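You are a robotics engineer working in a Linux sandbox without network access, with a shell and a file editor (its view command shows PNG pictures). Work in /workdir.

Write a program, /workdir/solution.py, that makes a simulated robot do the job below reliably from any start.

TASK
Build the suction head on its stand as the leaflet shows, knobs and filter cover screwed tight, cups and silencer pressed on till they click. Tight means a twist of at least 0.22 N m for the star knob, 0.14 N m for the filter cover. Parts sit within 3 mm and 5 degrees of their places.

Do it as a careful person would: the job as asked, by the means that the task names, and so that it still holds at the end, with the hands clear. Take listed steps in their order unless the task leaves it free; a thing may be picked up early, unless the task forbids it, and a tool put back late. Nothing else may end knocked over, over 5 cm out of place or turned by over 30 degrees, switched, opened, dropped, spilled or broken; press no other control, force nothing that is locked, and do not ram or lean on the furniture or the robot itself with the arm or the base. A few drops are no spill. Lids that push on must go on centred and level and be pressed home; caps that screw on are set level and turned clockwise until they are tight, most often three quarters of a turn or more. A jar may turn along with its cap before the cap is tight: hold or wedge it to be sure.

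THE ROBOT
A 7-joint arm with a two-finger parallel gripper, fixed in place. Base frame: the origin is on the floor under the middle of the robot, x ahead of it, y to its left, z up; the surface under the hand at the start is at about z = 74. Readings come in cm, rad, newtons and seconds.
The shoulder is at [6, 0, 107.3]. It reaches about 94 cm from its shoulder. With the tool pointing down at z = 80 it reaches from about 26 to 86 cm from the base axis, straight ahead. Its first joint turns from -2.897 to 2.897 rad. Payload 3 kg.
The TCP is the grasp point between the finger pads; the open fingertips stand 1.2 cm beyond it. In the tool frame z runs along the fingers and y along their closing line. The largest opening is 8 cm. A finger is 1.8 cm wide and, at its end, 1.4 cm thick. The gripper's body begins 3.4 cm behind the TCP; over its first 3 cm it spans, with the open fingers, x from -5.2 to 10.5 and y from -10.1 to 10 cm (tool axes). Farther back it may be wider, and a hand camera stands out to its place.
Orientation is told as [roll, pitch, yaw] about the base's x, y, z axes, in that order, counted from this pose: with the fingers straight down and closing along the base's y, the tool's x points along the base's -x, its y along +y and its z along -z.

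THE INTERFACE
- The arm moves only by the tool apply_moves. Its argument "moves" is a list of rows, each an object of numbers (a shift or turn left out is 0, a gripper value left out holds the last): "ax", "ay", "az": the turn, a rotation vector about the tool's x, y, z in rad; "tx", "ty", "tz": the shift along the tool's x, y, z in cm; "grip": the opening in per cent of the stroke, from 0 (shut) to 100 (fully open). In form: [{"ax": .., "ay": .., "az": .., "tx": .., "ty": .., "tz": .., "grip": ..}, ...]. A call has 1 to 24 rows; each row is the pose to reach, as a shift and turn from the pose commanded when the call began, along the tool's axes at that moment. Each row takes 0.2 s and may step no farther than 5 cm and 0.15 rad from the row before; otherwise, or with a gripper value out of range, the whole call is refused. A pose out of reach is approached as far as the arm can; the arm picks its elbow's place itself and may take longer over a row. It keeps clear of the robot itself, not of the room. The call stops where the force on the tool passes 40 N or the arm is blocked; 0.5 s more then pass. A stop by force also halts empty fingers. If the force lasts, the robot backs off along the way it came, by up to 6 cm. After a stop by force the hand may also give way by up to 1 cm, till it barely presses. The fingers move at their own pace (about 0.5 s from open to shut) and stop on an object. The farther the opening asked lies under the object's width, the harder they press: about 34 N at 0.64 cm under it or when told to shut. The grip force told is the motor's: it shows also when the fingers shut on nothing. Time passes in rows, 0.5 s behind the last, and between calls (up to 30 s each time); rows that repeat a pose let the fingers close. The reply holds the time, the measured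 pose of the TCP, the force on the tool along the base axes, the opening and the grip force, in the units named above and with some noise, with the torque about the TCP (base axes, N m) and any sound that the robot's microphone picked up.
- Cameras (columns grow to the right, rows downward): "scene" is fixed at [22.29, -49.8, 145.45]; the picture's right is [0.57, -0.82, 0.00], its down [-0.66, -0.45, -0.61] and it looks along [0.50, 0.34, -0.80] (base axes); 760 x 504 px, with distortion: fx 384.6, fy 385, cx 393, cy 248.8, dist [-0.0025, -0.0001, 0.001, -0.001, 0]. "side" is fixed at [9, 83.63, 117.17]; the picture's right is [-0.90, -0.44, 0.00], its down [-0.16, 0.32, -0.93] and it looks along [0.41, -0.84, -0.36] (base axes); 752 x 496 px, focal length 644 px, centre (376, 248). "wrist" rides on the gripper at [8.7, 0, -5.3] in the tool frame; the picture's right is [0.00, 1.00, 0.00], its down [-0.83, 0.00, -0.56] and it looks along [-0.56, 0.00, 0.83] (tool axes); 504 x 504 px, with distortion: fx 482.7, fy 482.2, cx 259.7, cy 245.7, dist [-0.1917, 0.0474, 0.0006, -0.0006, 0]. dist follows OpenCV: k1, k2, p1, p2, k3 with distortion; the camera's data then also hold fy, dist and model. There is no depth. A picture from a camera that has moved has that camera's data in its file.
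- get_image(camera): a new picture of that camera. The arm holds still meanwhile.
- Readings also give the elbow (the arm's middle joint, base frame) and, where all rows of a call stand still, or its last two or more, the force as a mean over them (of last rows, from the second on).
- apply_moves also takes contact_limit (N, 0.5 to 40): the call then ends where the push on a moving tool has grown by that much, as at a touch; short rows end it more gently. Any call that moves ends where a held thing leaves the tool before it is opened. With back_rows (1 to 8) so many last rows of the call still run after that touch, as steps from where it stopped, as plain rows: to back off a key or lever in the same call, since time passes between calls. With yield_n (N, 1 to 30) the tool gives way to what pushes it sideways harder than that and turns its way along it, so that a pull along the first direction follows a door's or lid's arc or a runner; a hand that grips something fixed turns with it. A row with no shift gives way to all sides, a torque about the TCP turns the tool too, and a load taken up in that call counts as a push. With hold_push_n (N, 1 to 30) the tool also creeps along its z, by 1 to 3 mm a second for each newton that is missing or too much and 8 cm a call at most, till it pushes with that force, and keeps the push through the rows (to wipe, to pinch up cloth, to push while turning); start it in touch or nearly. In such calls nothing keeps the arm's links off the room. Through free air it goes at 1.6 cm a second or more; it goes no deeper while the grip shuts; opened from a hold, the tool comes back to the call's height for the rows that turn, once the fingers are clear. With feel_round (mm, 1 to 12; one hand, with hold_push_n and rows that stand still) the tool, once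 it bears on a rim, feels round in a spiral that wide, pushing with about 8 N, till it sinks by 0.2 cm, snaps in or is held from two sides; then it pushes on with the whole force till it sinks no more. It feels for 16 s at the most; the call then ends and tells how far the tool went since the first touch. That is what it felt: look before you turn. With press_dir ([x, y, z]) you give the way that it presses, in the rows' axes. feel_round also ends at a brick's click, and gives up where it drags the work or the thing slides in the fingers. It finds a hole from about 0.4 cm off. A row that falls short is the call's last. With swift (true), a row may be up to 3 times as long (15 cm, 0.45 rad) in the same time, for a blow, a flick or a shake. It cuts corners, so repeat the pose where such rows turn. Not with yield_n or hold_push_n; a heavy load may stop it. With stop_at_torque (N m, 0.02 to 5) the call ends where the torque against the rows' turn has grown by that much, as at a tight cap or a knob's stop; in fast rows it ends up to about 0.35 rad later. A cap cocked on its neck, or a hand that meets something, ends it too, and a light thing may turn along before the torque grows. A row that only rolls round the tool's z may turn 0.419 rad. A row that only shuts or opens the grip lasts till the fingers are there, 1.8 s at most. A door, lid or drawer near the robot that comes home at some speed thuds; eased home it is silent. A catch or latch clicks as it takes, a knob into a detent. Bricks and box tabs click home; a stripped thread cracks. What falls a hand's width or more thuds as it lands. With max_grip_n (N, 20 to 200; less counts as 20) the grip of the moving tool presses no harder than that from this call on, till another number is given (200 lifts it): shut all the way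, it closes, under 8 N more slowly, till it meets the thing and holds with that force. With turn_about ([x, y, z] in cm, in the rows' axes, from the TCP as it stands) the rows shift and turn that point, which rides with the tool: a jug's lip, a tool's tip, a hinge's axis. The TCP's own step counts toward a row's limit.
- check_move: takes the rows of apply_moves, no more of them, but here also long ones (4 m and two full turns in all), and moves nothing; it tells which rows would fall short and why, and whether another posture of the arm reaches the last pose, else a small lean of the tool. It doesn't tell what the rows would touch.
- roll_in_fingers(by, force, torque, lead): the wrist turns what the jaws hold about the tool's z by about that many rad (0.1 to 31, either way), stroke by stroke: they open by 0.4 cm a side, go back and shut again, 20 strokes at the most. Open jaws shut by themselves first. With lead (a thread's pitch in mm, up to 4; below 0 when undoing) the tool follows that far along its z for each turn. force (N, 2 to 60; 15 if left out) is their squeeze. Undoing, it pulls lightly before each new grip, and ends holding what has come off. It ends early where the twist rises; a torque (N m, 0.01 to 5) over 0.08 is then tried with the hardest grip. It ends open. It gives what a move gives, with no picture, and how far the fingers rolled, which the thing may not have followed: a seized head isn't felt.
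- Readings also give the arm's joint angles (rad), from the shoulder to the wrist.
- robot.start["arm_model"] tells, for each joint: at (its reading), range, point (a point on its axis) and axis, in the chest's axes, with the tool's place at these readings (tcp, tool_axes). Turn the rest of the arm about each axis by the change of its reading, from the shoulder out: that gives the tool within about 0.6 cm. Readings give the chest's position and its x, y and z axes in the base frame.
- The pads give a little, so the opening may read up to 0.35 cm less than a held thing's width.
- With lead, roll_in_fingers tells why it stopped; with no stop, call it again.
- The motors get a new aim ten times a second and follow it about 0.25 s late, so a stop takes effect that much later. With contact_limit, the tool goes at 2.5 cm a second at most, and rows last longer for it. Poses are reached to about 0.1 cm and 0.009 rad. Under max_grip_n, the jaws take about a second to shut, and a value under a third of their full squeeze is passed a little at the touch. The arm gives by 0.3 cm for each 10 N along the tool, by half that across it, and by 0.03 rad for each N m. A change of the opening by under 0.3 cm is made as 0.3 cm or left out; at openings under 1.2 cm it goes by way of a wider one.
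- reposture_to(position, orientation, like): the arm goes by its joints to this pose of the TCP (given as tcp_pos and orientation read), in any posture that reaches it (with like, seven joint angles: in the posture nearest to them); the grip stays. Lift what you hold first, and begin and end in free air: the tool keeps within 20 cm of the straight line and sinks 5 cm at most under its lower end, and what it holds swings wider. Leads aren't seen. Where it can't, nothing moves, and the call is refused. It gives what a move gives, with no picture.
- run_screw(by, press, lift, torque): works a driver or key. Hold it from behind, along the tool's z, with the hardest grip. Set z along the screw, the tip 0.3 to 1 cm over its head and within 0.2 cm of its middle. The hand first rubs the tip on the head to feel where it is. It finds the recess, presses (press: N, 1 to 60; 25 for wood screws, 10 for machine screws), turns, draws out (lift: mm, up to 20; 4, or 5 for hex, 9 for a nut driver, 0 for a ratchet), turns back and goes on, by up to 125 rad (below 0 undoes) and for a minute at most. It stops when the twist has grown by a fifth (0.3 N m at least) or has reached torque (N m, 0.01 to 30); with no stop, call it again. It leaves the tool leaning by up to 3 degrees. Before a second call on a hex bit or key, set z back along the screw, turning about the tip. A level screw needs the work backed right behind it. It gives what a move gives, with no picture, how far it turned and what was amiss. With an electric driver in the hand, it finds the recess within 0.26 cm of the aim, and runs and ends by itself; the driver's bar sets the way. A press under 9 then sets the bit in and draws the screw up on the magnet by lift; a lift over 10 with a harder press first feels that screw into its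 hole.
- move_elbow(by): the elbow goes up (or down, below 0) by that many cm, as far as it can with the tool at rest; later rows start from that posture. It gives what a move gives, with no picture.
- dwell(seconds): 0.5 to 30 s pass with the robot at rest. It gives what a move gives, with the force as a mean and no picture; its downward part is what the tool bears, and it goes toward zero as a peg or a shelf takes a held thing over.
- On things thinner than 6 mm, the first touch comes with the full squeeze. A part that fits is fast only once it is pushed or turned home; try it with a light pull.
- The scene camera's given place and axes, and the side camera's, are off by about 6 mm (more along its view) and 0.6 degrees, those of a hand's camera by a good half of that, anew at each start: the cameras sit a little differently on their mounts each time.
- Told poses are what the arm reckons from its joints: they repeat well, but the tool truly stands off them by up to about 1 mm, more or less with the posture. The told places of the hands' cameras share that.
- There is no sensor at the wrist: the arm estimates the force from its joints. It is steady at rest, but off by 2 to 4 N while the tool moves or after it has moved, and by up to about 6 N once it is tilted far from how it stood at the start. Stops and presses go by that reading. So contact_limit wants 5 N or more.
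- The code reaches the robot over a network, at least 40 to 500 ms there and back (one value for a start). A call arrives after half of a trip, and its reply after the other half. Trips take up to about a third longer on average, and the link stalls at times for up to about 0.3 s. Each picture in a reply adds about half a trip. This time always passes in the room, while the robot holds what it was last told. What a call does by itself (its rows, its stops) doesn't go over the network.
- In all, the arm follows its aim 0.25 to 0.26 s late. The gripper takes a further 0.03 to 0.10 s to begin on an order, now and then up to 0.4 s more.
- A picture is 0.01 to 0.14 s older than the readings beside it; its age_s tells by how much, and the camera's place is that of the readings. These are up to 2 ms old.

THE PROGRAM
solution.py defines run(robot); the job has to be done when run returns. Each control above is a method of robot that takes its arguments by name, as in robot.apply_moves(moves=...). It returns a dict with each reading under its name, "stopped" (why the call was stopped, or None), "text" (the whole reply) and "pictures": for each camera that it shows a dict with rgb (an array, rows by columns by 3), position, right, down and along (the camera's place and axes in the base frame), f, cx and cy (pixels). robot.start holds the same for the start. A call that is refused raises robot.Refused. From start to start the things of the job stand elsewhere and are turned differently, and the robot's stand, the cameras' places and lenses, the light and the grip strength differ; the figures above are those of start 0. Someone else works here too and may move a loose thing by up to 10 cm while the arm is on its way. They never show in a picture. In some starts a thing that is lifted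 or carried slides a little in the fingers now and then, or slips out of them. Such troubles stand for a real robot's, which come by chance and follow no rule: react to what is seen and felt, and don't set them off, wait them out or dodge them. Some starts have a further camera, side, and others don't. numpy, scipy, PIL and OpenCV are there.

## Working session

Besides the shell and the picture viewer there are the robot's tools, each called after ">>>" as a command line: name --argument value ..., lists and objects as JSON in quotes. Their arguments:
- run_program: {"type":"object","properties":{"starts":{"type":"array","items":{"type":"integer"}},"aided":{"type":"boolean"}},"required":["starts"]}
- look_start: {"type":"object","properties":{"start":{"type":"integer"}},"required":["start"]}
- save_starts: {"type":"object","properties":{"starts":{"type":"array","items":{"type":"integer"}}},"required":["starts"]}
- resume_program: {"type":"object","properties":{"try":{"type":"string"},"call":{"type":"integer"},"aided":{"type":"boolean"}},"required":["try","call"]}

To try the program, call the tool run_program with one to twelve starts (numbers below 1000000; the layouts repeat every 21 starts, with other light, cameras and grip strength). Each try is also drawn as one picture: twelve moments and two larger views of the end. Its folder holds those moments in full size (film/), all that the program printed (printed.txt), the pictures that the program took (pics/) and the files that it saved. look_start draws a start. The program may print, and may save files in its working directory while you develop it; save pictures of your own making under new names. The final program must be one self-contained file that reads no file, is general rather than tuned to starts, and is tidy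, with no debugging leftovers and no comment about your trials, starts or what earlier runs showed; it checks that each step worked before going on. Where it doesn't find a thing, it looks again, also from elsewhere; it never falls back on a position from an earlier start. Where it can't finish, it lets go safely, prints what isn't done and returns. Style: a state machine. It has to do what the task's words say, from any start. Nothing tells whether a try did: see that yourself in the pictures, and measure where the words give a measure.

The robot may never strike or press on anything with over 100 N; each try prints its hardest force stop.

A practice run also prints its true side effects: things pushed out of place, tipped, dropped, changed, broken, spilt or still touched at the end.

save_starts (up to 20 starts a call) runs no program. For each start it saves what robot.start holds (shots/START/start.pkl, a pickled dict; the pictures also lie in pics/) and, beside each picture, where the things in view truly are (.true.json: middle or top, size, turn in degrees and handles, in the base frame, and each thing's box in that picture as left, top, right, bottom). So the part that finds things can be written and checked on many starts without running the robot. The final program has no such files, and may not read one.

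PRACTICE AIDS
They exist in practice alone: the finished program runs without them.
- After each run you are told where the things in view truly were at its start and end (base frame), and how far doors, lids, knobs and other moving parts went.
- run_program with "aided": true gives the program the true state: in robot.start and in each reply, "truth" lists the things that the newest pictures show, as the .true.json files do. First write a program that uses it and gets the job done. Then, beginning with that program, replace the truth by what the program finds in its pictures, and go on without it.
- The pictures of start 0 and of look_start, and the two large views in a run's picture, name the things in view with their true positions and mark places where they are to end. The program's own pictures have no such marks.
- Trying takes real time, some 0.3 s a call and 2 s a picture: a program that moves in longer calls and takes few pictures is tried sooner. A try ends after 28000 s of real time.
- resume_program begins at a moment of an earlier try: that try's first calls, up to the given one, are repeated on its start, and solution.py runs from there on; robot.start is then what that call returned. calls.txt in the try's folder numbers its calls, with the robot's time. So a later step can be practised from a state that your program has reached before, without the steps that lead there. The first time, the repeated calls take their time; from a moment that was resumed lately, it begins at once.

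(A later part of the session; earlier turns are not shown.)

```bash
cd /workdir; ls; wc -l src/*.py; ls runs | tail -20; cat build.py; cat dev/harness.py
```

```text
build.py
data
dev
pics
runs
shots
solution.py
src
start0
tmp
  288 src/a_base.py
   64 src/b_kin.py
  190 src/c_models.py
  252 src/d_vision.py
  363 src/d_vision2.py
   77 src/e_arm.py
  344 src/f_plan.py
  419 src/g_job.py
 1997 total
013_start16
013_start5
013_start6
013_start7
013_start8
013_start9
014_start17
014_start18
014_start19
014_start20
014_start21
015_start0
015_start12
016_start0
017_start1
017_start13
017_start15
017_start4
017_start5
017_start9
import glob,sys
src='\n\n'.join(open(f).read().rstrip('\n')+'\n' for f in sorted(glob.glob('/workdir/src/*.py')))
h=open('/workdir/dev/harness.py').read()
open('/workdir/tmp/S.py','w').write(src)
open('/workdir/tmp/H.py','w').write(src+h)
if len(sys.argv)>1:
    open('/workdir/solution.py','w').write(src if sys.argv[1]=='final' else src+'\n\n'+h.replace('#CFG#','_CFG.update(%s)'%(sys.argv[2] if len(sys.argv)>2 else '')))
# ---- development harness (never part of the final program)
import time as _time, pickle as _pickle, os as _os, sys as _sys, resource as _res, traceback as _tb
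cv2.setNumThreads(1)
np.set_printoptions(precision=2, suppress=True, linewidth=200)
_CFG = dict(resume=None, stop_after=None, most=None)
#CFG#
_G = globals()
_STATIC = {}
for _n in ('STAND', 'LEAFLET', 'EJECTOR', 'FILTER', 'SILENCER', 'COVER', 'ARM', 'KNOB', 'SPRING', 'COLLAR', 'CUP'):
    _STATIC[_n] = _G[_n]
    if hasattr(_G[_n], 'shape'): _STATIC[_n + '.shape'] = _G[_n].shape
_STATIC.update(T0=TRAYS[0], T1=TRAYS[1])
for _n in ('Pose', 'Thing', 'Part', 'Seat', 'Bench', 'Plan', 'Move', 'Grip', 'View', 'Photo'): _STATIC['c' + _n] = _G[_n]
_IDS = {id(v): k for k, v in _STATIC.items()}
class _P(_pickle.Pickler):
    def persistent_id(self, o): return _IDS.get(id(o))
class _U(_pickle.Unpickler):
    def persistent_load(self, k): return _STATIC[k]
def _dump(o, f):
    with open(f, 'wb') as h: _P(h, 2).dump(o)
def _load(f):
    return _U(open(f, 'rb')).load()
_S = dict(calls=0, clock=0.0, truth=[], log=None, n=0, pic=None)
def _log(*a):
    if _S['log']: print('%4d %6.1f' % (_S['calls'], _S['clock']), *a, file=_S['log'], flush=True)
class _Robot:
    def __init__(self, r): self.r = r; self.start = r.start; self.Refused = r.Refused
    def __getattr__(self, name):
        f = getattr(self.r, name)
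        def call(**k):
            _S['calls'] += 1
            rep = f(**k); _S['clock'] = rep.get('clock', _S['clock'])
            if 'truth' in rep: _S['truth'] = rep['truth']
            if name == 'get_image': _S['pic'] = rep['pictures'].get('wrist')
            else:
                opts = {a: b for a, b in k.items() if a not in ('moves', 'press_dir')}
                heard = [l for l in rep['text'].splitlines() if l.startswith('heard')]
                _log('      .', name[:5], len(k.get('moves', ())), opts or '', np.array(rep['tcp_pos']), 'F', np.array(rep['ft_force']).round(0), 'Mz %.2f w %.2f g %.0f' % (rep['moment'][2], rep['width'], rep['finger_force']), 'q', np.array(rep['joint angles']).round(1), (rep['stopped'] or '').split(';')[0].replace('stopped in ', ''), *heard)
                if 'feel_round' in k: _log('      . feel', rep['text'].split('elbow')[-1].replace('\n', ' | ')[-300:])
            return rep
        return call
def _near(part):
    T = [t for t in _S['truth'] if part.kind.name.split()[-1] in t['name']]
    if not T: return ''
    t = min(T, key=lambda t: np.linalg.norm(part.middle - t['centre']))
    return 'true-est %s tilt %s' % (np.array(t['centre']) - part.middle, t.get('tilt'))
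def _show(p): return '%s %s t%.0f' % (p.kind.name, p.middle, np.degrees(angle_between(p.pose.axis, UP)))
def _spy(name, after):
    f = _G[name]
    def g(*a, **k):
        r = f(*a, **k); after(r, *a, **k); return r
    _G[name] = g
def _keep(tag, *o):
    if _S['log']: _dump((o, _S['truth']), '%s_%04d.pk' % (tag, _S['calls']))
def _a1(r, part, views, *a):
    _log('    relocated %.2f' % r[0], _show(r[1]), 'moved', r[1].middle - part.middle, _near(r[1])); _keep('rel', part, views, *a)
def _a2(r, held, tool, view):
    _log('    in_hand %.2f' % r[0], r[1].kind.name, 'foot', r[1].pose.p, 'change', r[1].pose.p - held.pose.p, rotvec_of(r[1].pose.R @ held.pose.R.T), _near(r[1].placed(tool))); _keep('hand', held, tool, view)
_spy('relocated', _a1); _spy('in_hand', _a2)
_spy('calibrate', lambda r, *a: _log('    calibrate', len(a[1]), r[0].pose.p, 'mount', r[1].p, rotvec_of(r[1].R) * 1000))
_spy('stand_guess', lambda r, *a: _log('    guess %.2f' % r[0], r[1].p))
_seen = Job.seen_at
def _seen2(self, seat, h, view):
    r = _seen(self, seat, h, view); _log('    seen_at', seat.kind.name, h, '%.2f' % r); _keep('seen', self.bench.seated(seat, h), view); return r
Job.seen_at = _seen2
_study = Bench.study
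def _study2(self, views):
    t = _time.process_time(); _keep('study', self, views) if _CFG.get('keep_study', True) else 0; _study(self, views)
    _log('    study %d views %.0fs trays %d doubts %d' % (len(views), _time.process_time() - t, len(self.trays), len(self.doubts)), len(self.loose), 'of', sum(not s.part for s in self.seats), '; '.join(_show(p) for p in self.loose if p.tilt > .1))
Bench.study = _study2
_FIELDS = [k for k in ('seats mount white stand bench move held way_out tool surveys setbacks tries rescued').split()]
def _wrap(name):
    f = getattr(Job, name)
    def g(self):
        if name == 'choose':
            _dump({k: v for k, v in vars(self).items() if k not in ('robot', 'arm', 'planner', 'strategy', 'views')}, 'state_%04d.pk' % _S['calls'])
            if _CFG['stop_after'] is not None and sum(s.done for s in self.seats) >= _CFG['stop_after']: return None
        _log(name.upper(), 'cpu %.0f mem %d' % (_time.process_time(), _res.getrusage(0).ru_maxrss / 1000) if name == 'choose' else '')
        try: r = f(self)
        except Exception as e:
            _log('!!!', name, repr(e), '' if isinstance(e, Setback) else _tb.format_exc()); raise
        if name == 'choose' and r == self.approach:
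            m = self.move; _log('  >>', _show(m.part), 'to', 'seat' if m.seat else 'table %d' % m.tilt, 'yaw/lean', np.array(yaw_and_lean(m.grip.tool.R)), 'open', m.grip.opening)
        if name == 'align':
            s = self.move.seat; _log('    target', self.tool(self.held.pose.p), 'vs stand', self.stand.pose.inv(self.tool(self.held.pose.p)))
        if name == 'insert' and r == self.release: _log('    foot-target', self.arm.pose(self.held.pose.p) - self.tool(self.held.pose.p))
        return r
    g.__name__ = name; setattr(Job, name, g)
for _n, _f in list(vars(Job).items()):
    if callable(_f) and _f.__code__.co_argcount == 1 and not _f.__code__.co_flags & 4 and _n not in ('run', 'room', 'picture', 'withdraw', 'let_go'): _wrap(_n)
def run(robot):
    global MOST_SETBACKS
    _S['log'] = open('log.txt', 'w'); job = Job(_Robot(robot))
    if _CFG['most']: MOST_SETBACKS = _CFG['most']
    if _CFG['resume']:
        f = _CFG['resume']; vars(job).update(_load(f)); job.strategy = Strategy(job.planner, job.bench); _S['calls'] = int(f[-7:-3]); job.find_stand = job.choose
    job.run(); _log('END', sum(s.done for s in job.seats), 'setbacks', job.setbacks)
```

```bash
cd /workdir; cat src/g_job.py
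```

```text
# ---------------------------------------------------------------- the job

CRUISE = TALLEST + 3.0          # height of the TCP over the table while the room is not known
THREAD_PITCH = 0.125
MOST_SETBACKS = 25


def centred(held):
    """A part in the tool frame after the pads have closed on it."""
    contact = min((held.pose([post, 0.0, held.kind.hold]) for post in held.kind.posts), key=np.linalg.norm)
    pose = held.pose.turned_about(contact, turn_onto(held.pose.axis, held.pose.axis * [1, 0, 1]))
    return held.at(pose.shifted([0.0, -contact[1], 0.0]))


def carried_along(tool, before, after):
    """The tool pose that keeps to a part when that goes from one pose to another, with no needless twist."""
    R = turn_onto(before.pose.axis, after.pose.axis)
    if before.kind is ARM:
        twist = wrap(bearing(after.pose.inv.R @ R @ before.pose.R[:, 0]), np.pi)
        R = turn(-twist * after.pose.axis) @ R
    return tool.turned_about(before.middle, R).shifted(after.middle - before.middle)


class Job:
    """The state machine. Each state does one step, checks it, and returns the next state."""

    def __init__(self, robot):
        self.robot = robot
        self.arm = Arm(robot)
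        self.planner = Planner(self.arm)
        self.seats = seats_in_order()
        self.mount, self.white = Pose(), None
        self.stand = self.bench = self.strategy = None
        self.views = []
        self.move = self.held = self.way_out = self.tool = None
        self.surveys = self.setbacks = self.tries = 0
        self.rescued = False

    def run(self):
        state = self.find_stand
        while state:
            try:
                state = state()
            except (Setback, self.robot.Refused) as trouble:
                print(f"Setback in {state.__name__}: {trouble}")
                self.setbacks += 1
                if state == self.give_up:
                    break
                state = self.recover if self.setbacks < MOST_SETBACKS else self.give_up
        undone = [seat.kind.name for seat in self.seats if not seat.done]
        print("Not done: " + ", ".join(undone) if undone else "The suction head is built.")

    # ------------------------------------------------------------ means that the states share

    @property
    def seat(self):
        return next((seat for seat in self.seats if not seat.done), None)

    @property
    def holding(self):
        return bool(self.held) and self.held.kind.fills(self.arm.width)

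    def room(self):
        return self.bench.room() if self.bench else Room(TABLE_HEIGHT)

    def picture(self):
        picture = self.robot.get_image(camera="wrist")["pictures"]["wrist"]
        return View(picture, self.mount, self.white, Thing(fingers(round(self.arm.width, 1)), self.arm.pose))

    def travel(self, goal, opening=None):
        """Goes to goal through free air, and sets the fingers on the way."""
        way = self.planner.route(self.room(), goal, max(self.arm.width, opening or 0.0), self.held)
        if way is None:
            raise Setback("there is no clear way")
        self.way_out = None
        arrived = self.arm.follow(way, opening)
        if self.held and not self.holding:
            raise Setback(f"the {self.held.kind.name} has slipped out")
        if not arrived:
            raise Setback(f"the arm fell short ({self.arm.stopped})")

    def look(self, target, distance, swing=0.0, lean=0.3, lowest=CRUISE):
        """Adds a view of target; swing turns the camera off the direction from the robot's shoulder."""
        room, yaw = self.room(), bearing(target - self.planner.kinematics.shoulder) + swing
        goal = self.planner.viewpoint(room, target, distance, yaw, lean, room.level + lowest)
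        if goal and self.planner.route(room, goal, FULL_OPENING):
            self.travel(goal, FULL_OPENING)
            self.views.append(self.picture())

    def withdraw(self):
        if self.way_out:
            self.arm.line(self.way_out, 1.5)
        self.way_out = None

    def let_go(self):
        self.arm.grip(loose_opening(self.held.kind))
        self.held = None

    def blockers(self, *left_out):
        return [thing for thing in [self.stand, *self.bench.fitted, *self.bench.loose] if thing not in left_out]

    def seen_at(self, seat, height, view):
        """How much the view looks like a seat's part at that height, however it is turned."""
        part, shifts = self.bench.seated(seat, height), flat(lattice(0.15, 0.05))
        blockers = self.blockers(seat.part, self.bench.carrier(seat))
        yaws = np.arange(0.0, seat.kind.period, 0.12) if seat.kind is KNOB else [0.0]
        return max(slid(part.at(part.pose @ Pose(turn_z(yaw))), [view], shifts, blockers)[0] for yaw in yaws)

    def over_seat(self, seat, height, opening):
        """The clearest tool pose that points straight down at that height over a seat."""
        top, room = self.bench.seated(seat, height).pose.p, self.room()
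        tools = [Pose(tool_axes(bearing(self.stand.pose.R[:, 0]) + yaw), top) for yaw in np.arange(4) * np.pi / 2]
        options = [(self.planner.awkwardness(tool), [(tool.back(0.5), opening, None)], tool) for tool in tools]
        for tool in self.planner.workable(room, options):
            return tool
        raise Setback(f"the hand can't get at the {seat.kind.name}")

    # ------------------------------------------------------------ states: finding things

    def find_stand(self):
        self.arm.shift(UP * max(0.0, TABLE_HEIGHT + CRUISE - self.arm.pose.p[2]))
        cameras = [name for name in self.robot.start["pictures"] if name != "wrist"]
        guesses = [stand_guess(View(self.robot.get_image(camera=name)["pictures"][name])) for name in cameras]
        spots = [pose.p for score, pose in sorted(guesses, key=first, reverse=True) if score > 0.3]
        spots += [reach * heading(angle) + TABLE_HEIGHT * UP for reach in (58, 42, 72) for angle in (0.7, 0.3, -0.1, 1.1, -0.5, -0.9)]
        for spot in spots:
            self.views = []
            self.look(spot + 5.0 * UP, 36.0)
            for score, pose in map(stand_guess, self.views):
                if score > 0.36:
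                    self.stand = Thing(STAND, pose)
                    return self.survey
        raise Setback("the stand is nowhere to be seen")

    def survey(self):
        """Looks the table over from above, a little differently each time."""
        self.views, shift = [], 4.0 * np.sin(2.4 * self.surveys)
        for row, x in enumerate((-13.0, 3.0, 19.0)):
            for y in np.linspace(-48.0, 48.0, 6)[::(-1) ** row]:
                self.look(self.stand.pose([x + 0.5 * shift, y + shift, 0.0]), 40.0, swing=0.12 * shift)
        self.surveys += 1
        if self.bench is None:
            self.adjust(0.4)
            self.bench = Bench(self.stand, self.views, self.seats)
        return self.circle_stand

    def adjust(self, height_spread):
        near = [view for view in self.views if view.shows(self.stand.pose([[0.0, 0.0, BEAM_TOP]]))[0]]
        if len(near) < 2:
            raise Setback("too few views show the stand")
        self.stand, self.mount = calibrate(self.stand, near, height_spread)
        self.white = table_colour(self.stand, near)
        for view in self.views:
            view.pose, view.photo = view.told @ self.mount, Photo(view.photo.rgb, self.white)

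    def circle_stand(self):
        facing = bearing(self.stand.pose.R[:, 0]) - bearing(self.stand.pose.p - self.planner.kinematics.shoulder)
        for x, z, swing, lean in ((0, 5, -1.2, 0.45), (-3, 3, 0.0, -0.2), (0, 5, 1.2, 0.15), (0, 5, 2.2, 0.6), (3, 3, np.pi, -0.1)):
            self.look(self.stand.pose([x, 0.0, z]), 28.0, facing + swing, lean, lowest=16.0)
        return self.study if self.strategy else self.touch_stand

    def touch_stand(self):
        """Feels how high the beam is, which pins down the camera's place on the hand as well."""
        self.adjust(0.4)
        tools = [Pose(self.stand.pose.R @ tool_axes(yaw), self.stand.pose([0.0, 5.6, BEAM_TOP + FINGERTIP]))
                 for yaw in (np.pi / 2, -np.pi / 2)]
        tool = min(tools, key=self.planner.awkwardness)
        self.travel(tool.back(5.0), 0.0)
        self.way_out = self.arm.aim
        if self.arm.creep(tool, UP, (2.5, 1.0, -1.0), np.zeros(3), 6.0):
            raise Setback("the beam is not where it seemed to be")
        self.stand = self.stand.shifted(UP * (self.arm.pose.p[2] - tool.p[2]))
        self.withdraw()
        self.adjust(0.01)
        self.bench = Bench(self.stand, self.views, self.seats)
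        self.strategy = Strategy(self.planner, self.bench)
        return self.study

    def study(self):
        """Finds the parts in the views, with a closer look at those that are in doubt."""
        self.bench.study(self.views)
        doubts = self.bench.doubts[:8]
        for spot, swing in itertools.product(sorted(doubts, key=bearing), (-0.8, 0.8)):
            self.look(spot, 22.0, swing, lean=0.1, lowest=10.0)
        if doubts:
            self.bench.study(self.views)
        self.views, self.rescued = [], False
        return self.choose

    # ------------------------------------------------------------ states: moving a part

    def choose(self):
        seat = self.seat
        if seat is None:
            return self.inspect
        if seat.part:
            return self.screw if seat.twist else self.press
        self.move = None if self.rescued else self.strategy.rescue()
        self.rescued = self.move is None
        self.move = self.move or self.strategy.toward(seat)
        self.tries += 1
        if self.move is None:
            raise Setback(f"no {seat.kind.name} is in sight and within reach")
        return self.approach

    def approach(self):
        """Comes close to the part and looks whether it is still there."""
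        grip = self.move.grip
        self.travel(grip.tool.back(STANDOFF), grip.opening)
        view, blockers = self.picture(), self.blockers(self.move.part)
        if view.shows(grip.part.edges(view.pose.p)[0], blockers).mean() > 0.35:
            score, part = relocated(grip.part, [view], 0.7, blockers)
            if score < LEAST_LIKENESS:
                raise Setback(f"the {part.kind.name} is not where it was")
            self.move.grip = Grip(part, carried_along(grip.tool, grip.part, part), grip.opening)
        return self.grasp

    def grasp(self):
        grip = self.move.grip
        self.way_out = grip.tool.back(STANDOFF)
        self.arm.line(self.way_out)
        self.arm.creep(grip.tool, -grip.tool.axis, (3.5, 1.5, 0.0), np.zeros(3), 7.0)
        if gap(self.arm.pose, grip.tool) > 0.5:
            raise Setback(f"the fingers met something on the way to the {grip.part.kind.name}")
        self.arm.grip(0.0)
        self.held = centred(grip.part.placed(self.arm.pose.inv))
        if not self.holding:
            self.let_go()
            raise Setback(f"the fingers did not get the {grip.part.kind.name} right")
        self.bench.loose.remove(self.move.part)
        self.arm.shift(0.15 * UP)
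        self.withdraw()
        if not self.holding:
            raise Setback(f"the {self.held.kind.name} has slipped out")
        return self.carry if self.move.seat else self.park

    def look_at_load(self, view):
        """Finds out how the part sits in the fingers by now."""
        score, self.held = in_hand(self.held, self.arm.pose, view)
        if score < 0.25:
            raise Setback(f"the {self.held.kind.name} sits badly in the fingers")

    def park(self):
        """Sets the held part down on the table."""
        move = self.move
        self.look_at_load(self.picture())
        tool = self.strategy.parking(self.room(), self.held, move.tilt, move.spots)
        if tool is None:
            raise Setback(f"there is no place to set the {self.held.kind.name} down")
        self.travel(tool.shifted(HOVER * UP))
        self.arm.creep(tool, UP, (1.2, -0.4), np.zeros(3), 5.0)
        if not self.holding:
            raise Setback(f"the {self.held.kind.name} has slipped out")
        part = settled(self.held.placed(self.arm.pose), move.tilt, self.bench.level)
        self.let_go()
        self.way_out = self.arm.aim.back(STANDOFF)
        self.withdraw()
        view = self.picture()
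        score, part = relocated(part, [view], 2.5)
        if score < LEAST_LIKENESS:
            raise Setback(f"the {part.kind.name} did not stay as it was set down")
        self.bench.loose.append(part if move.tilt % 180 else right_way_round(part, [view]))
        return self.choose

    def carry(self):
        seat = self.move.seat
        rise = seat.entry - seat.rest + HOVER
        tool = self.planner.fitting(self.room(), self.held, self.bench.seated(seat, seat.rest).pose, rise)
        if tool is None:
            raise Setback(f"the {seat.kind.name} can't be fitted as it is held")
        self.travel(tool.shifted(rise * UP))
        self.tries = 0
        return self.align

    def align(self):
        """Brings the held part right over its seat, by a picture that shows both."""
        seat, view = self.move.seat, self.picture()
        self.look_at_load(view)
        load = self.held.placed(self.arm.pose)
        carrier = self.bench.carrier(seat)
        carrier = fit(carrier, [view], [0.2, 0.2, 0.005, 1e-4, 1e-4, 0.08 if carrier.shape is ARM.shape else 1e-4],
                      (16, 6, 3, 2), self.blockers(carrier) + [load])
        if seat.carrier:
            seat.carrier.part = carrier
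        self.tool = carried_along(self.arm.pose, load, Part(seat.kind, carrier.pose @ Pose(p=[seat.x, seat.y, seat.rest])))
        self.way_out = self.tool.shifted((seat.entry - seat.rest + HOVER) * UP)
        self.tries += 1
        if self.tries > 6 or abs(lean_on(self.held)) > MOST_FITTING_LEAN + 0.15:
            raise Setback(f"the {seat.kind.name} does not go on as it is held")
        far = gap(self.arm.pose, self.way_out) > 1.0
        self.arm.line(self.way_out, 1.5)
        return self.align if far else self.insert

    def insert(self):
        seat, foot = self.move.seat, self.held.pose.p
        depth = seat.entry - seat.rest

        def short():
            return (self.arm.pose(foot) - self.tool(foot))[2] > min(0.5 * depth, 0.3)

        self.arm.heard = ""
        self.arm.creep(self.tool, UP, (depth + 1.5, depth + 0.8, depth + 0.25, -0.2), foot, 6.0)
        if short() and self.holding:
            self.arm.follow([self.arm.aim] * 3, hold_push_n=8.0, feel_round=4.0, press_dir=list(-UP @ self.arm.aim.R))
        if short() and self.holding:
            self.arm.shift((self.tool(foot) - self.arm.pose(foot))[2] * UP, 0.15, contact_limit=8.0)
        if not self.holding:
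            raise Setback(f"the {seat.kind.name} has slipped out")
        if short():
            self.withdraw()
            return self.align
        return self.release

    def release(self):
        """Lets go of the part and looks whether it sits in its place."""
        seat = self.move.seat
        self.let_go()
        self.withdraw()
        view, part = self.picture(), self.bench.seated(seat, seat.rest)
        if self.seen_at(seat, seat.rest, view) < 0.25:
            raise Setback(f"the {seat.kind.name} is not in its place")
        seat.part = relocated(part, [view], 0.3)[1] if seat.kind is ARM else part
        seat.done = not seat.twist and (not seat.clicks or "snap" in self.arm.heard)
        return self.choose

    # ------------------------------------------------------------ states: fastening

    def screw(self):
        """Turns a part clockwise, stroke by stroke, until it is tight."""
        seat, arm = self.seat, self.arm
        opening, turned = loose_opening(seat.kind), 0.0
        top = self.bench.seated(seat, seat.rest).pose([0.0, 0.0, seat.kind.hold + 0.2])
        start = Pose(tool_axes(bearing(top - self.planner.kinematics.shoulder) + 3.05), top)
        self.travel(start.back(4.5), opening)
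        for _ in range(20):
            tool = start.back(-min(turned * THREAD_PITCH / (2 * np.pi), seat.rest - seat.home))
            self.way_out = tool.back(4.5)
            if not arm.line(tool, 0.5, contact_limit=8.0):
                raise Setback(f"the fingers met something at the {seat.kind.name}")
            arm.grip(0.0)
            if not seat.kind.fills(arm.width):
                arm.grip(opening)
                seat.part = None
                raise Setback(f"the {seat.kind.name} is not in its place")
            free = arm.follow([tool @ Pose(turn_z(angle)) for angle in np.linspace(0.2, 4.4, 22)],
                              hold_push_n=4.0, stop_at_torque=seat.twist + 0.1)
            tight = not free and self.tighten(seat.twist)
            arm.grip(opening)
            stroke = (bearing(tool.R[:, 1]) - bearing(arm.pose.R[:, 1]) + 0.5) % (2 * np.pi) - 0.5
            turned += stroke
            if tight:
                self.way_out = arm.aim.shifted(4.5 * UP)
                return self.check_screw
            arm.follow([tool @ Pose(turn_z(angle)) for angle in np.linspace(stroke, 0.0, int(stroke / 0.35) + 2)])
        raise Setback(f"the {seat.kind.name} does not get tight")

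    def tighten(self, twist):
        """Turns on in small steps; tells whether the twist has grown well past what is asked for."""
        twists = []
        while len(twists) < 16 and (len(twists) < 5 or np.mean(twists[-5:]) < twist + 0.22):
            self.arm.follow([self.arm.aim @ Pose(turn_z(0.035))] * 2)
            twists.append(self.arm.moment[2])
        return np.mean(twists[-5:]) > twist + 0.12

    def check_screw(self):
        """Looks whether the part has gone down its thread, rather than jammed on it."""
        seat = self.seat
        self.withdraw()
        view = self.picture()
        down, up = (self.seen_at(seat, height, view) for height in (seat.home, seat.rest))
        if down < up:
            raise Setback(f"the {seat.kind.name} has jammed")
        seat.part, seat.done = self.bench.seated(seat, seat.home), True
        return self.choose

    def press(self):
        """Presses a part on with the shut fingertips until it clicks."""
        seat = self.seat
        tool = self.over_seat(seat, seat.rest + seat.kind.shape.corners[:, 2].max() + FINGERTIP, 0.0)
        self.travel(tool.back(2.5), 0.0)
        self.way_out, self.arm.heard = self.arm.aim, ""
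        for force in (24.0, 33.0):
            if "snap" not in self.arm.heard:
                self.arm.line(tool.back(0.8), 0.5)
                self.arm.creep(tool, UP, (0.4, -2.0), np.zeros(3), force)
        self.withdraw()
        if "snap" not in self.arm.heard:
            raise Setback(f"the {seat.kind.name} did not click")
        seat.part, seat.done = self.bench.seated(seat, seat.home), True
        return self.choose

    # ------------------------------------------------------------ states: ending and starting over

    def inspect(self):
        self.views = []
        for swing in (-1.0, 1.0):
            self.look(self.stand.pose([0.0, 0.0, 11.0]), 32.0, swing, lean=0.0, lowest=24.0)
        return None

    def recover(self):
        """Backs away, sets down what it holds, and has a fresh look."""
        if self.held and not self.holding:
            self.held = None
        self.withdraw()
        if self.held:
            part = self.held.placed(self.arm.pose)
            for tilt in part.kind.tilts:
                if rest(self.held, tilt):
                    self.move = Move(part, None, tilt=tilt, spots=self.bench.parking_spots(part))
                    return self.park
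        return self.survey if self.stand else self.find_stand

    def give_up(self):
        self.withdraw()
        return None


def run(robot):
    Job(robot).run()
```

```bash
cd /workdir; cat src/a_base.py src/b_kin.py
```

```text
import copy
import functools
import itertools
from dataclasses import dataclass

import cv2
import numpy as np
from scipy import ndimage
from scipy.spatial.transform import Rotation

UP = np.array([0.0, 0.0, 1.0])
TOOL_DOWN = np.diag([-1.0, 1.0, -1.0])


# ---------------------------------------------------------------- geometry

def first(pair):
    return pair[0]


def unit(v):
    v = np.asarray(v, float)
    return v / (np.linalg.norm(v, axis=-1, keepdims=True) + 1e-12)


def turn(rotvec):
    return cv2.Rodrigues(np.array(rotvec, float))[0]


def turn_z(angle):
    return turn([0.0, 0.0, angle])


def rotvec_of(R):
    return Rotation.from_matrix(R).as_rotvec()


def heading(angle):
    return np.array([np.cos(angle), np.sin(angle), 0.0])


def bearing(v):
    return np.arctan2(v[1], v[0])


def wrap(angle, period=2 * np.pi):
    return (angle + period / 2) % period - period / 2


def angle_between(a, b):
    return np.arccos(np.clip(unit(a) @ unit(b), -1.0, 1.0))


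def turn_onto(a, b):
    """The shortest rotation that takes direction a to direction b."""
    axis = np.cross(a, b)
    if np.linalg.norm(axis) < 1e-6:
        axis = np.cross(a, np.eye(3)[np.argmin(np.abs(a))])
    return turn(unit(axis) * angle_between(a, b))


class Pose:
    """A rigid transform: rotation R and position p."""

    def __init__(self, R=None, p=(0.0, 0.0, 0.0)):
        self.R = np.eye(3) if R is None else np.array(R, float)
        self.p = np.array(p, float)

    def __matmul__(self, other):
        return Pose(self.R @ other.R, self.R @ other.p + self.p)

    def __call__(self, points):
        return np.asarray(points, float) @ self.R.T + self.p

    @property
    def inv(self):
        return Pose(self.R.T, -self.R.T @ self.p)

    @property
    def axis(self):
        return self.R[:, 2]

    def shifted(self, shift):
        return Pose(self.R, self.p + shift)

    def nudged(self, x):
        """Shifted by x[:3] and turned about its own origin by x[3:], both in the outer frame."""
        return Pose(turn(x[3:6]) @ self.R, self.p + x[:3])

    def back(self, distance):
        return self.shifted(-distance * self.axis)

    def turned_about(self, point, R):
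        return Pose(R @ self.R, R @ (self.p - point) + point)


# ---------------------------------------------------------------- solids

class Lathe:
    """A solid of revolution about a vertical line through (x, y); section is its (radius, height) outline."""

    CELL = 0.02
    RIM = 1.0

    def __init__(self, section, x=0.0, y=0.0, outlined=True):
        self.section = np.array(section, float)
        self.centre = np.array([x, y, 0.0])
        self.outlined = outlined
        self.radius = self.section[:, 0].max()
        self.low, self.high = self.section[:, 1].min(), self.section[:, 1].max()
        self.corner = np.array([-self.radius - self.RIM, self.low - self.RIM])
        size = np.array([2 * self.radius, self.high - self.low]) + 2 * self.RIM
        solid = np.zeros((size[::-1] / self.CELL).astype(int) + 1, np.uint8)
        for side in (1, -1):
            outline = (self.section * [side, 1] - self.corner) / self.CELL
            cv2.fillPoly(solid, [np.round(outline).astype(np.int32)], 1)
        outside = cv2.distanceTransform(1 - solid, cv2.DIST_L2, 5)
        self.field = (outside - cv2.distanceTransform(solid, cv2.DIST_L2, 5)) * self.CELL

    def distance(self, points):
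        r = np.hypot(points[..., 0] - self.centre[0], points[..., 1] - self.centre[1])
        h = points[..., 2]
        r_in = np.minimum(r, self.radius + self.RIM - self.CELL)
        h_in = np.clip(h, self.low - self.RIM, self.high + self.RIM - self.CELL)
        column = ((r_in - self.corner[0]) / self.CELL + 0.5).astype(int)
        row = ((h_in - self.corner[1]) / self.CELL + 0.5).astype(int)
        return self.field[row, column] + np.hypot(r - r_in, h - h_in)

    def ring(self, r, h, count):
        a = np.arange(count) * 2 * np.pi / count
        return np.stack([r * np.cos(a), r * np.sin(a), np.full(count, h)], 1) + self.centre

    def edges(self, eye):
        """Points and tangents of the rims and of the flanks as seen from eye."""
        points, tangents = [], []
        eye = eye - self.centre
        for r, h in self.section:
            if r > 0.01:
                ring = self.ring(r, h, 12 + 6 * int(r * 3.1))
                points.append(ring)
                tangents.append(unit(np.roll(ring, -1, 0) - np.roll(ring, 1, 0)))
        for (r0, h0), (r1, h1) in zip(self.section, self.section[1:]):
            if h1 - h0 > 0.17 and min(r0, r1) > 0.01:
                touch = (r0 + (r1 - r0) / (h1 - h0) * (eye[2] - h0)) / (np.hypot(*eye[:2]) + 1e-9)
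                for side in (1, -1):
                    out = heading(bearing(eye) + side * np.arccos(np.clip(touch, -1, 1)))
                    line = segment(self.centre + r0 * out + h0 * UP, self.centre + r1 * out + h1 * UP)
                    points.append(line[0])
                    tangents.append(line[1] * (abs(touch) < 1))
        return np.vstack(points), np.vstack(tangents)

    def hulls(self):
        """Convex pieces whose union is the outer form."""
        return [np.vstack([self.ring(r0, h0, 20), self.ring(r1, h1, 20)])
                for (r0, h0), (r1, h1) in zip(self.section, self.section[1:]) if h1 > h0]

    def skin(self, step):
        rings = []
        for a, b in zip(self.section, self.section[1:]):
            for r, h in np.linspace(a, b, int(np.linalg.norm(b - a) / step) + 1, endpoint=False):
                rings.append(self.ring(r, h, int(2 * np.pi * r / step) + 1))
        return np.vstack(rings)


class Star(Lathe):
    """A disc with six lobes."""

    def swell(self, points):
        return 1 + 0.085 * np.cos(6 * np.arctan2(points[..., 1:2], points[..., :1])) * np.array([1, 1, 0])

    def distance(self, points):
        return super().distance(points / self.swell(points))

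    def ring(self, r, h, count):
        points = super().ring(r, h, count)
        return points * self.swell(points)

    def edges(self, eye):
        rims = [self.ring(self.radius, h, 60) for h in (self.low, self.high)]
        return np.vstack(rims), np.vstack([unit(np.roll(rim, -1, 0) - np.roll(rim, 1, 0)) for rim in rims])


class Box:
    """A box along the axes, from corner low to corner high."""

    def __init__(self, low, high, outlined=True):
        self.centre = (np.array(low, float) + high) / 2
        self.half = np.abs(np.array(high, float) - low) / 2
        self.outlined = outlined
        self.corners = self.centre + self.half * np.array(list(itertools.product((-1, 1), repeat=3)))
        lines = [segment(self.corners[i], self.corners[i | bit], 0.4)
                 for i in range(8) for bit in (1, 2, 4) if not i & bit]
        self.lines = tuple(np.vstack(part) for part in zip(*lines))

    def distance(self, points):
        over = [np.abs(points[..., i] - self.centre[i]) - self.half[i] for i in range(3)]
        return np.sqrt(sum(np.maximum(side, 0) ** 2 for side in over)) + np.minimum(np.max(over, axis=0), 0)

    def edges(self, eye):
        return self.lines

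    def hulls(self):
        return [self.corners]

    def skin(self, step):
        ticks = [np.linspace(-h, h, int(np.ceil(2 * h / step)) + 1) for h in self.half]
        grid = np.stack(np.meshgrid(*ticks, indexing="ij"), -1).reshape(-1, 3)
        return grid[(np.abs(grid) > self.half - 1e-6).any(1)] + self.centre


def segment(a, b, step=0.2):
    """Points along a straight line, and its direction at each."""
    a, b = np.array(a, float), np.array(b, float)
    count = max(int(np.linalg.norm(b - a) / step + 0.37), 1)
    return a + np.outer((np.arange(count) + 0.5) / count, b - a), np.tile(unit(b - a), (count, 1))


def rod(r, low, high, x=0.0, y=0.0, bore=0.0, outlined=True):
    section = [(bore, low), (r, low), (r, high), (bore, high), (bore, low)]
    return Lathe(section, x, y, outlined)


class Shape:
    """A union of solids."""

    SIGHT = np.geomspace(0.06, 14.0, 44)

    def __init__(self, *solids):
        self.solids = solids
        self.round = all(type(solid) is Lathe and not solid.centre.any() for solid in solids)
        self.corners = np.vstack(self.hulls())
        self.middle = (self.corners.min(0) + self.corners.max(0)) / 2
        self.half = self.corners.max(0) - self.middle
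        self.radius = np.linalg.norm(self.corners - self.middle, axis=1).max()

    def distance(self, points):
        return np.min([solid.distance(points) for solid in self.solids], axis=0)

    def nearest(self, points, reach):
        """The distance of the nearest of points, or reach if that is less."""
        for i in (2, 0, 1):
            points = points[np.abs(points[:, i] - self.middle[i]) < self.half[i] + reach]
        return self.distance(points).min(initial=reach) if len(points) else reach

    def hidden(self, points, eye):
        ways = unit(eye - points)
        passing = np.linalg.norm(np.cross(self.middle - points, ways), axis=1) < self.radius
        if passing.any():
            sight = points[passing, None] + ways[passing, None] * self.SIGHT[:, None]
            passing[passing] = self.distance(sight).min(1) < -0.03
        return passing

    def seen_from(self, eye, method):
        """A method's point sets for an eye that is rounded, so that they can be kept for the next time."""
        R = turn_z(bearing(eye)) if self.round else np.eye(3)
        eye = (eye - self.middle) @ R
        step = 2.0 ** np.floor(np.log2(np.linalg.norm(eye) / 16))
        return [points @ R.T for points in method(*(np.round(eye / step) * step + self.middle))]

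    def edges(self, eye):
        """Points and tangents of the edges that can be seen from eye."""
        return self.seen_from(eye, self.find_edges)

    def probes(self, eye):
        """Points that lie just inside the outline as seen from eye, and points just outside it."""
        return self.seen_from(eye, self.find_probes)

    @functools.lru_cache(8000)
    def find_edges(self, *eye):
        found = [solid.edges(np.array(eye)) for solid in self.solids if solid.outlined]
        points, tangents = (np.vstack(part) for part in zip(*found))
        seen = tangents.any(1) & ~self.hidden(points, np.array(eye))
        return points[seen], tangents[seen]

    @functools.lru_cache(8000)
    def find_probes(self, *eye):
        points, tangents = self.find_edges(*eye)
        aside = 0.25 * unit(np.cross(tangents, eye - points))
        points = np.vstack([points + aside, points - aside])
        least = self.distance(points[:, None] + unit(eye - points)[:, None] * np.linspace(-4, 4, 60)[:, None]).min(1)
        return [chosen[::len(chosen) // 60 + 1] for chosen in (points[least < -0.08], points[least > 0.17])]

    def hulls(self):
        return [hull for solid in self.solids for hull in solid.hulls()]

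    def skin(self):
        return np.vstack([solid.skin(max(0.4, self.radius / 30)) for solid in self.solids])
# ---------------------------------------------------------------- arm model

def tool_axes(yaw, lean=0.0):
    """Tool axes with the camera facing along yaw; a positive lean lifts the camera and tips the fingers toward it."""
    return turn_z(yaw) @ turn([0.0, lean, 0.0]) @ TOOL_DOWN


def yaw_and_lean(R):
    yaw = bearing(np.cross(R[:, 1], UP))
    return yaw, np.arctan2(-R[:, 2] @ heading(yaw), -R[2, 2])


class Kinematics:
    """Forward and inverse kinematics for many poses at once."""

    MARGIN = 0.1

    def __init__(self, start):
        model = start["arm_model"]
        chest = Pose(np.array(start["chest axes"]).T, start["chest position"])
        self.at = np.array(model["at"])
        self.low, self.high = np.array(model["range"]).T
        self.points = chest(model["point"])
        self.axes = unit(np.array(model["axis"]) @ chest.R.T)
        self.tool = chest @ Pose(Rotation.from_matrix(np.array(model["tool_axes"]).T).as_matrix(), model["tcp"])
        self.shoulder = self.points[0]
        self.cross = np.cross(np.eye(3), self.axes[:, None])

    def forward(self, q):
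        """Tool axes and position, and each joint's point and axis."""
        R, p = np.tile(np.eye(3), (len(q), 1, 1)), np.zeros((len(q), 3))
        points, axes = [], []
        for angle, point, axis, K in zip((q - self.at).T, self.points, self.axes, self.cross):
            points.append(R @ point + p)
            axes.append(R @ axis)
            R = R @ (np.eye(3) + np.sin(angle)[:, None, None] * K + (1 - np.cos(angle))[:, None, None] * (K @ K))
            p = points[-1] - R @ point
        return R @ self.tool.R, R @ self.tool.p + p, np.stack(points, 1), np.stack(axes, 1)

    def easy_posture(self, R, p):
        """Elbow up, the arm in one upright plane with the tool."""
        q = np.tile([0.0, 0.3, 0.0, 1.9, 0.0, 0.9, 0.0], (len(p), 1))
        wrist = p - 20.0 * R[:, :, 2] - self.shoulder
        q[:, 0] = np.arctan2(wrist[:, 1], wrist[:, 0])
        yaw = np.arctan2(-R[:, 0, 1], R[:, 1, 1])
        middle = (self.low[6] + self.high[6]) / 2
        q[:, 6] = wrap(q[:, 0] - yaw - middle) + middle
        return q

    def solve(self, R, p, seed=None, steps=40):
        """Joint angles for these tool poses, and which of them are reached."""
        q = self.easy_posture(R, p) if seed is None else np.array(seed, float)
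        for _ in range(steps):
            R_now, p_now, points, axes = self.forward(q)
            error = np.hstack([(p - p_now) / 30.0, Rotation.from_matrix(R @ R_now.transpose(0, 2, 1)).as_rotvec()])
            if np.abs(error).max() < 1e-4:
                break
            J = np.concatenate([np.cross(axes, p_now[:, None] - points) / 30.0, axes], 2)
            room = np.minimum(q - self.low, self.high - q) - self.MARGIN
            free = J * np.clip(room / 0.3, 0.03, 1.0)[:, :, None]
            step = free @ np.linalg.solve(J.transpose(0, 2, 1) @ free + 1e-3 * np.eye(6), error[:, :, None])
            step = step[:, :, 0] / np.maximum(np.abs(step).max(1) / 0.4, 1.0)
            q = np.clip(q + step, self.low + self.MARGIN, self.high - self.MARGIN)
        return q, np.abs(error).max(1) < 2e-3
```

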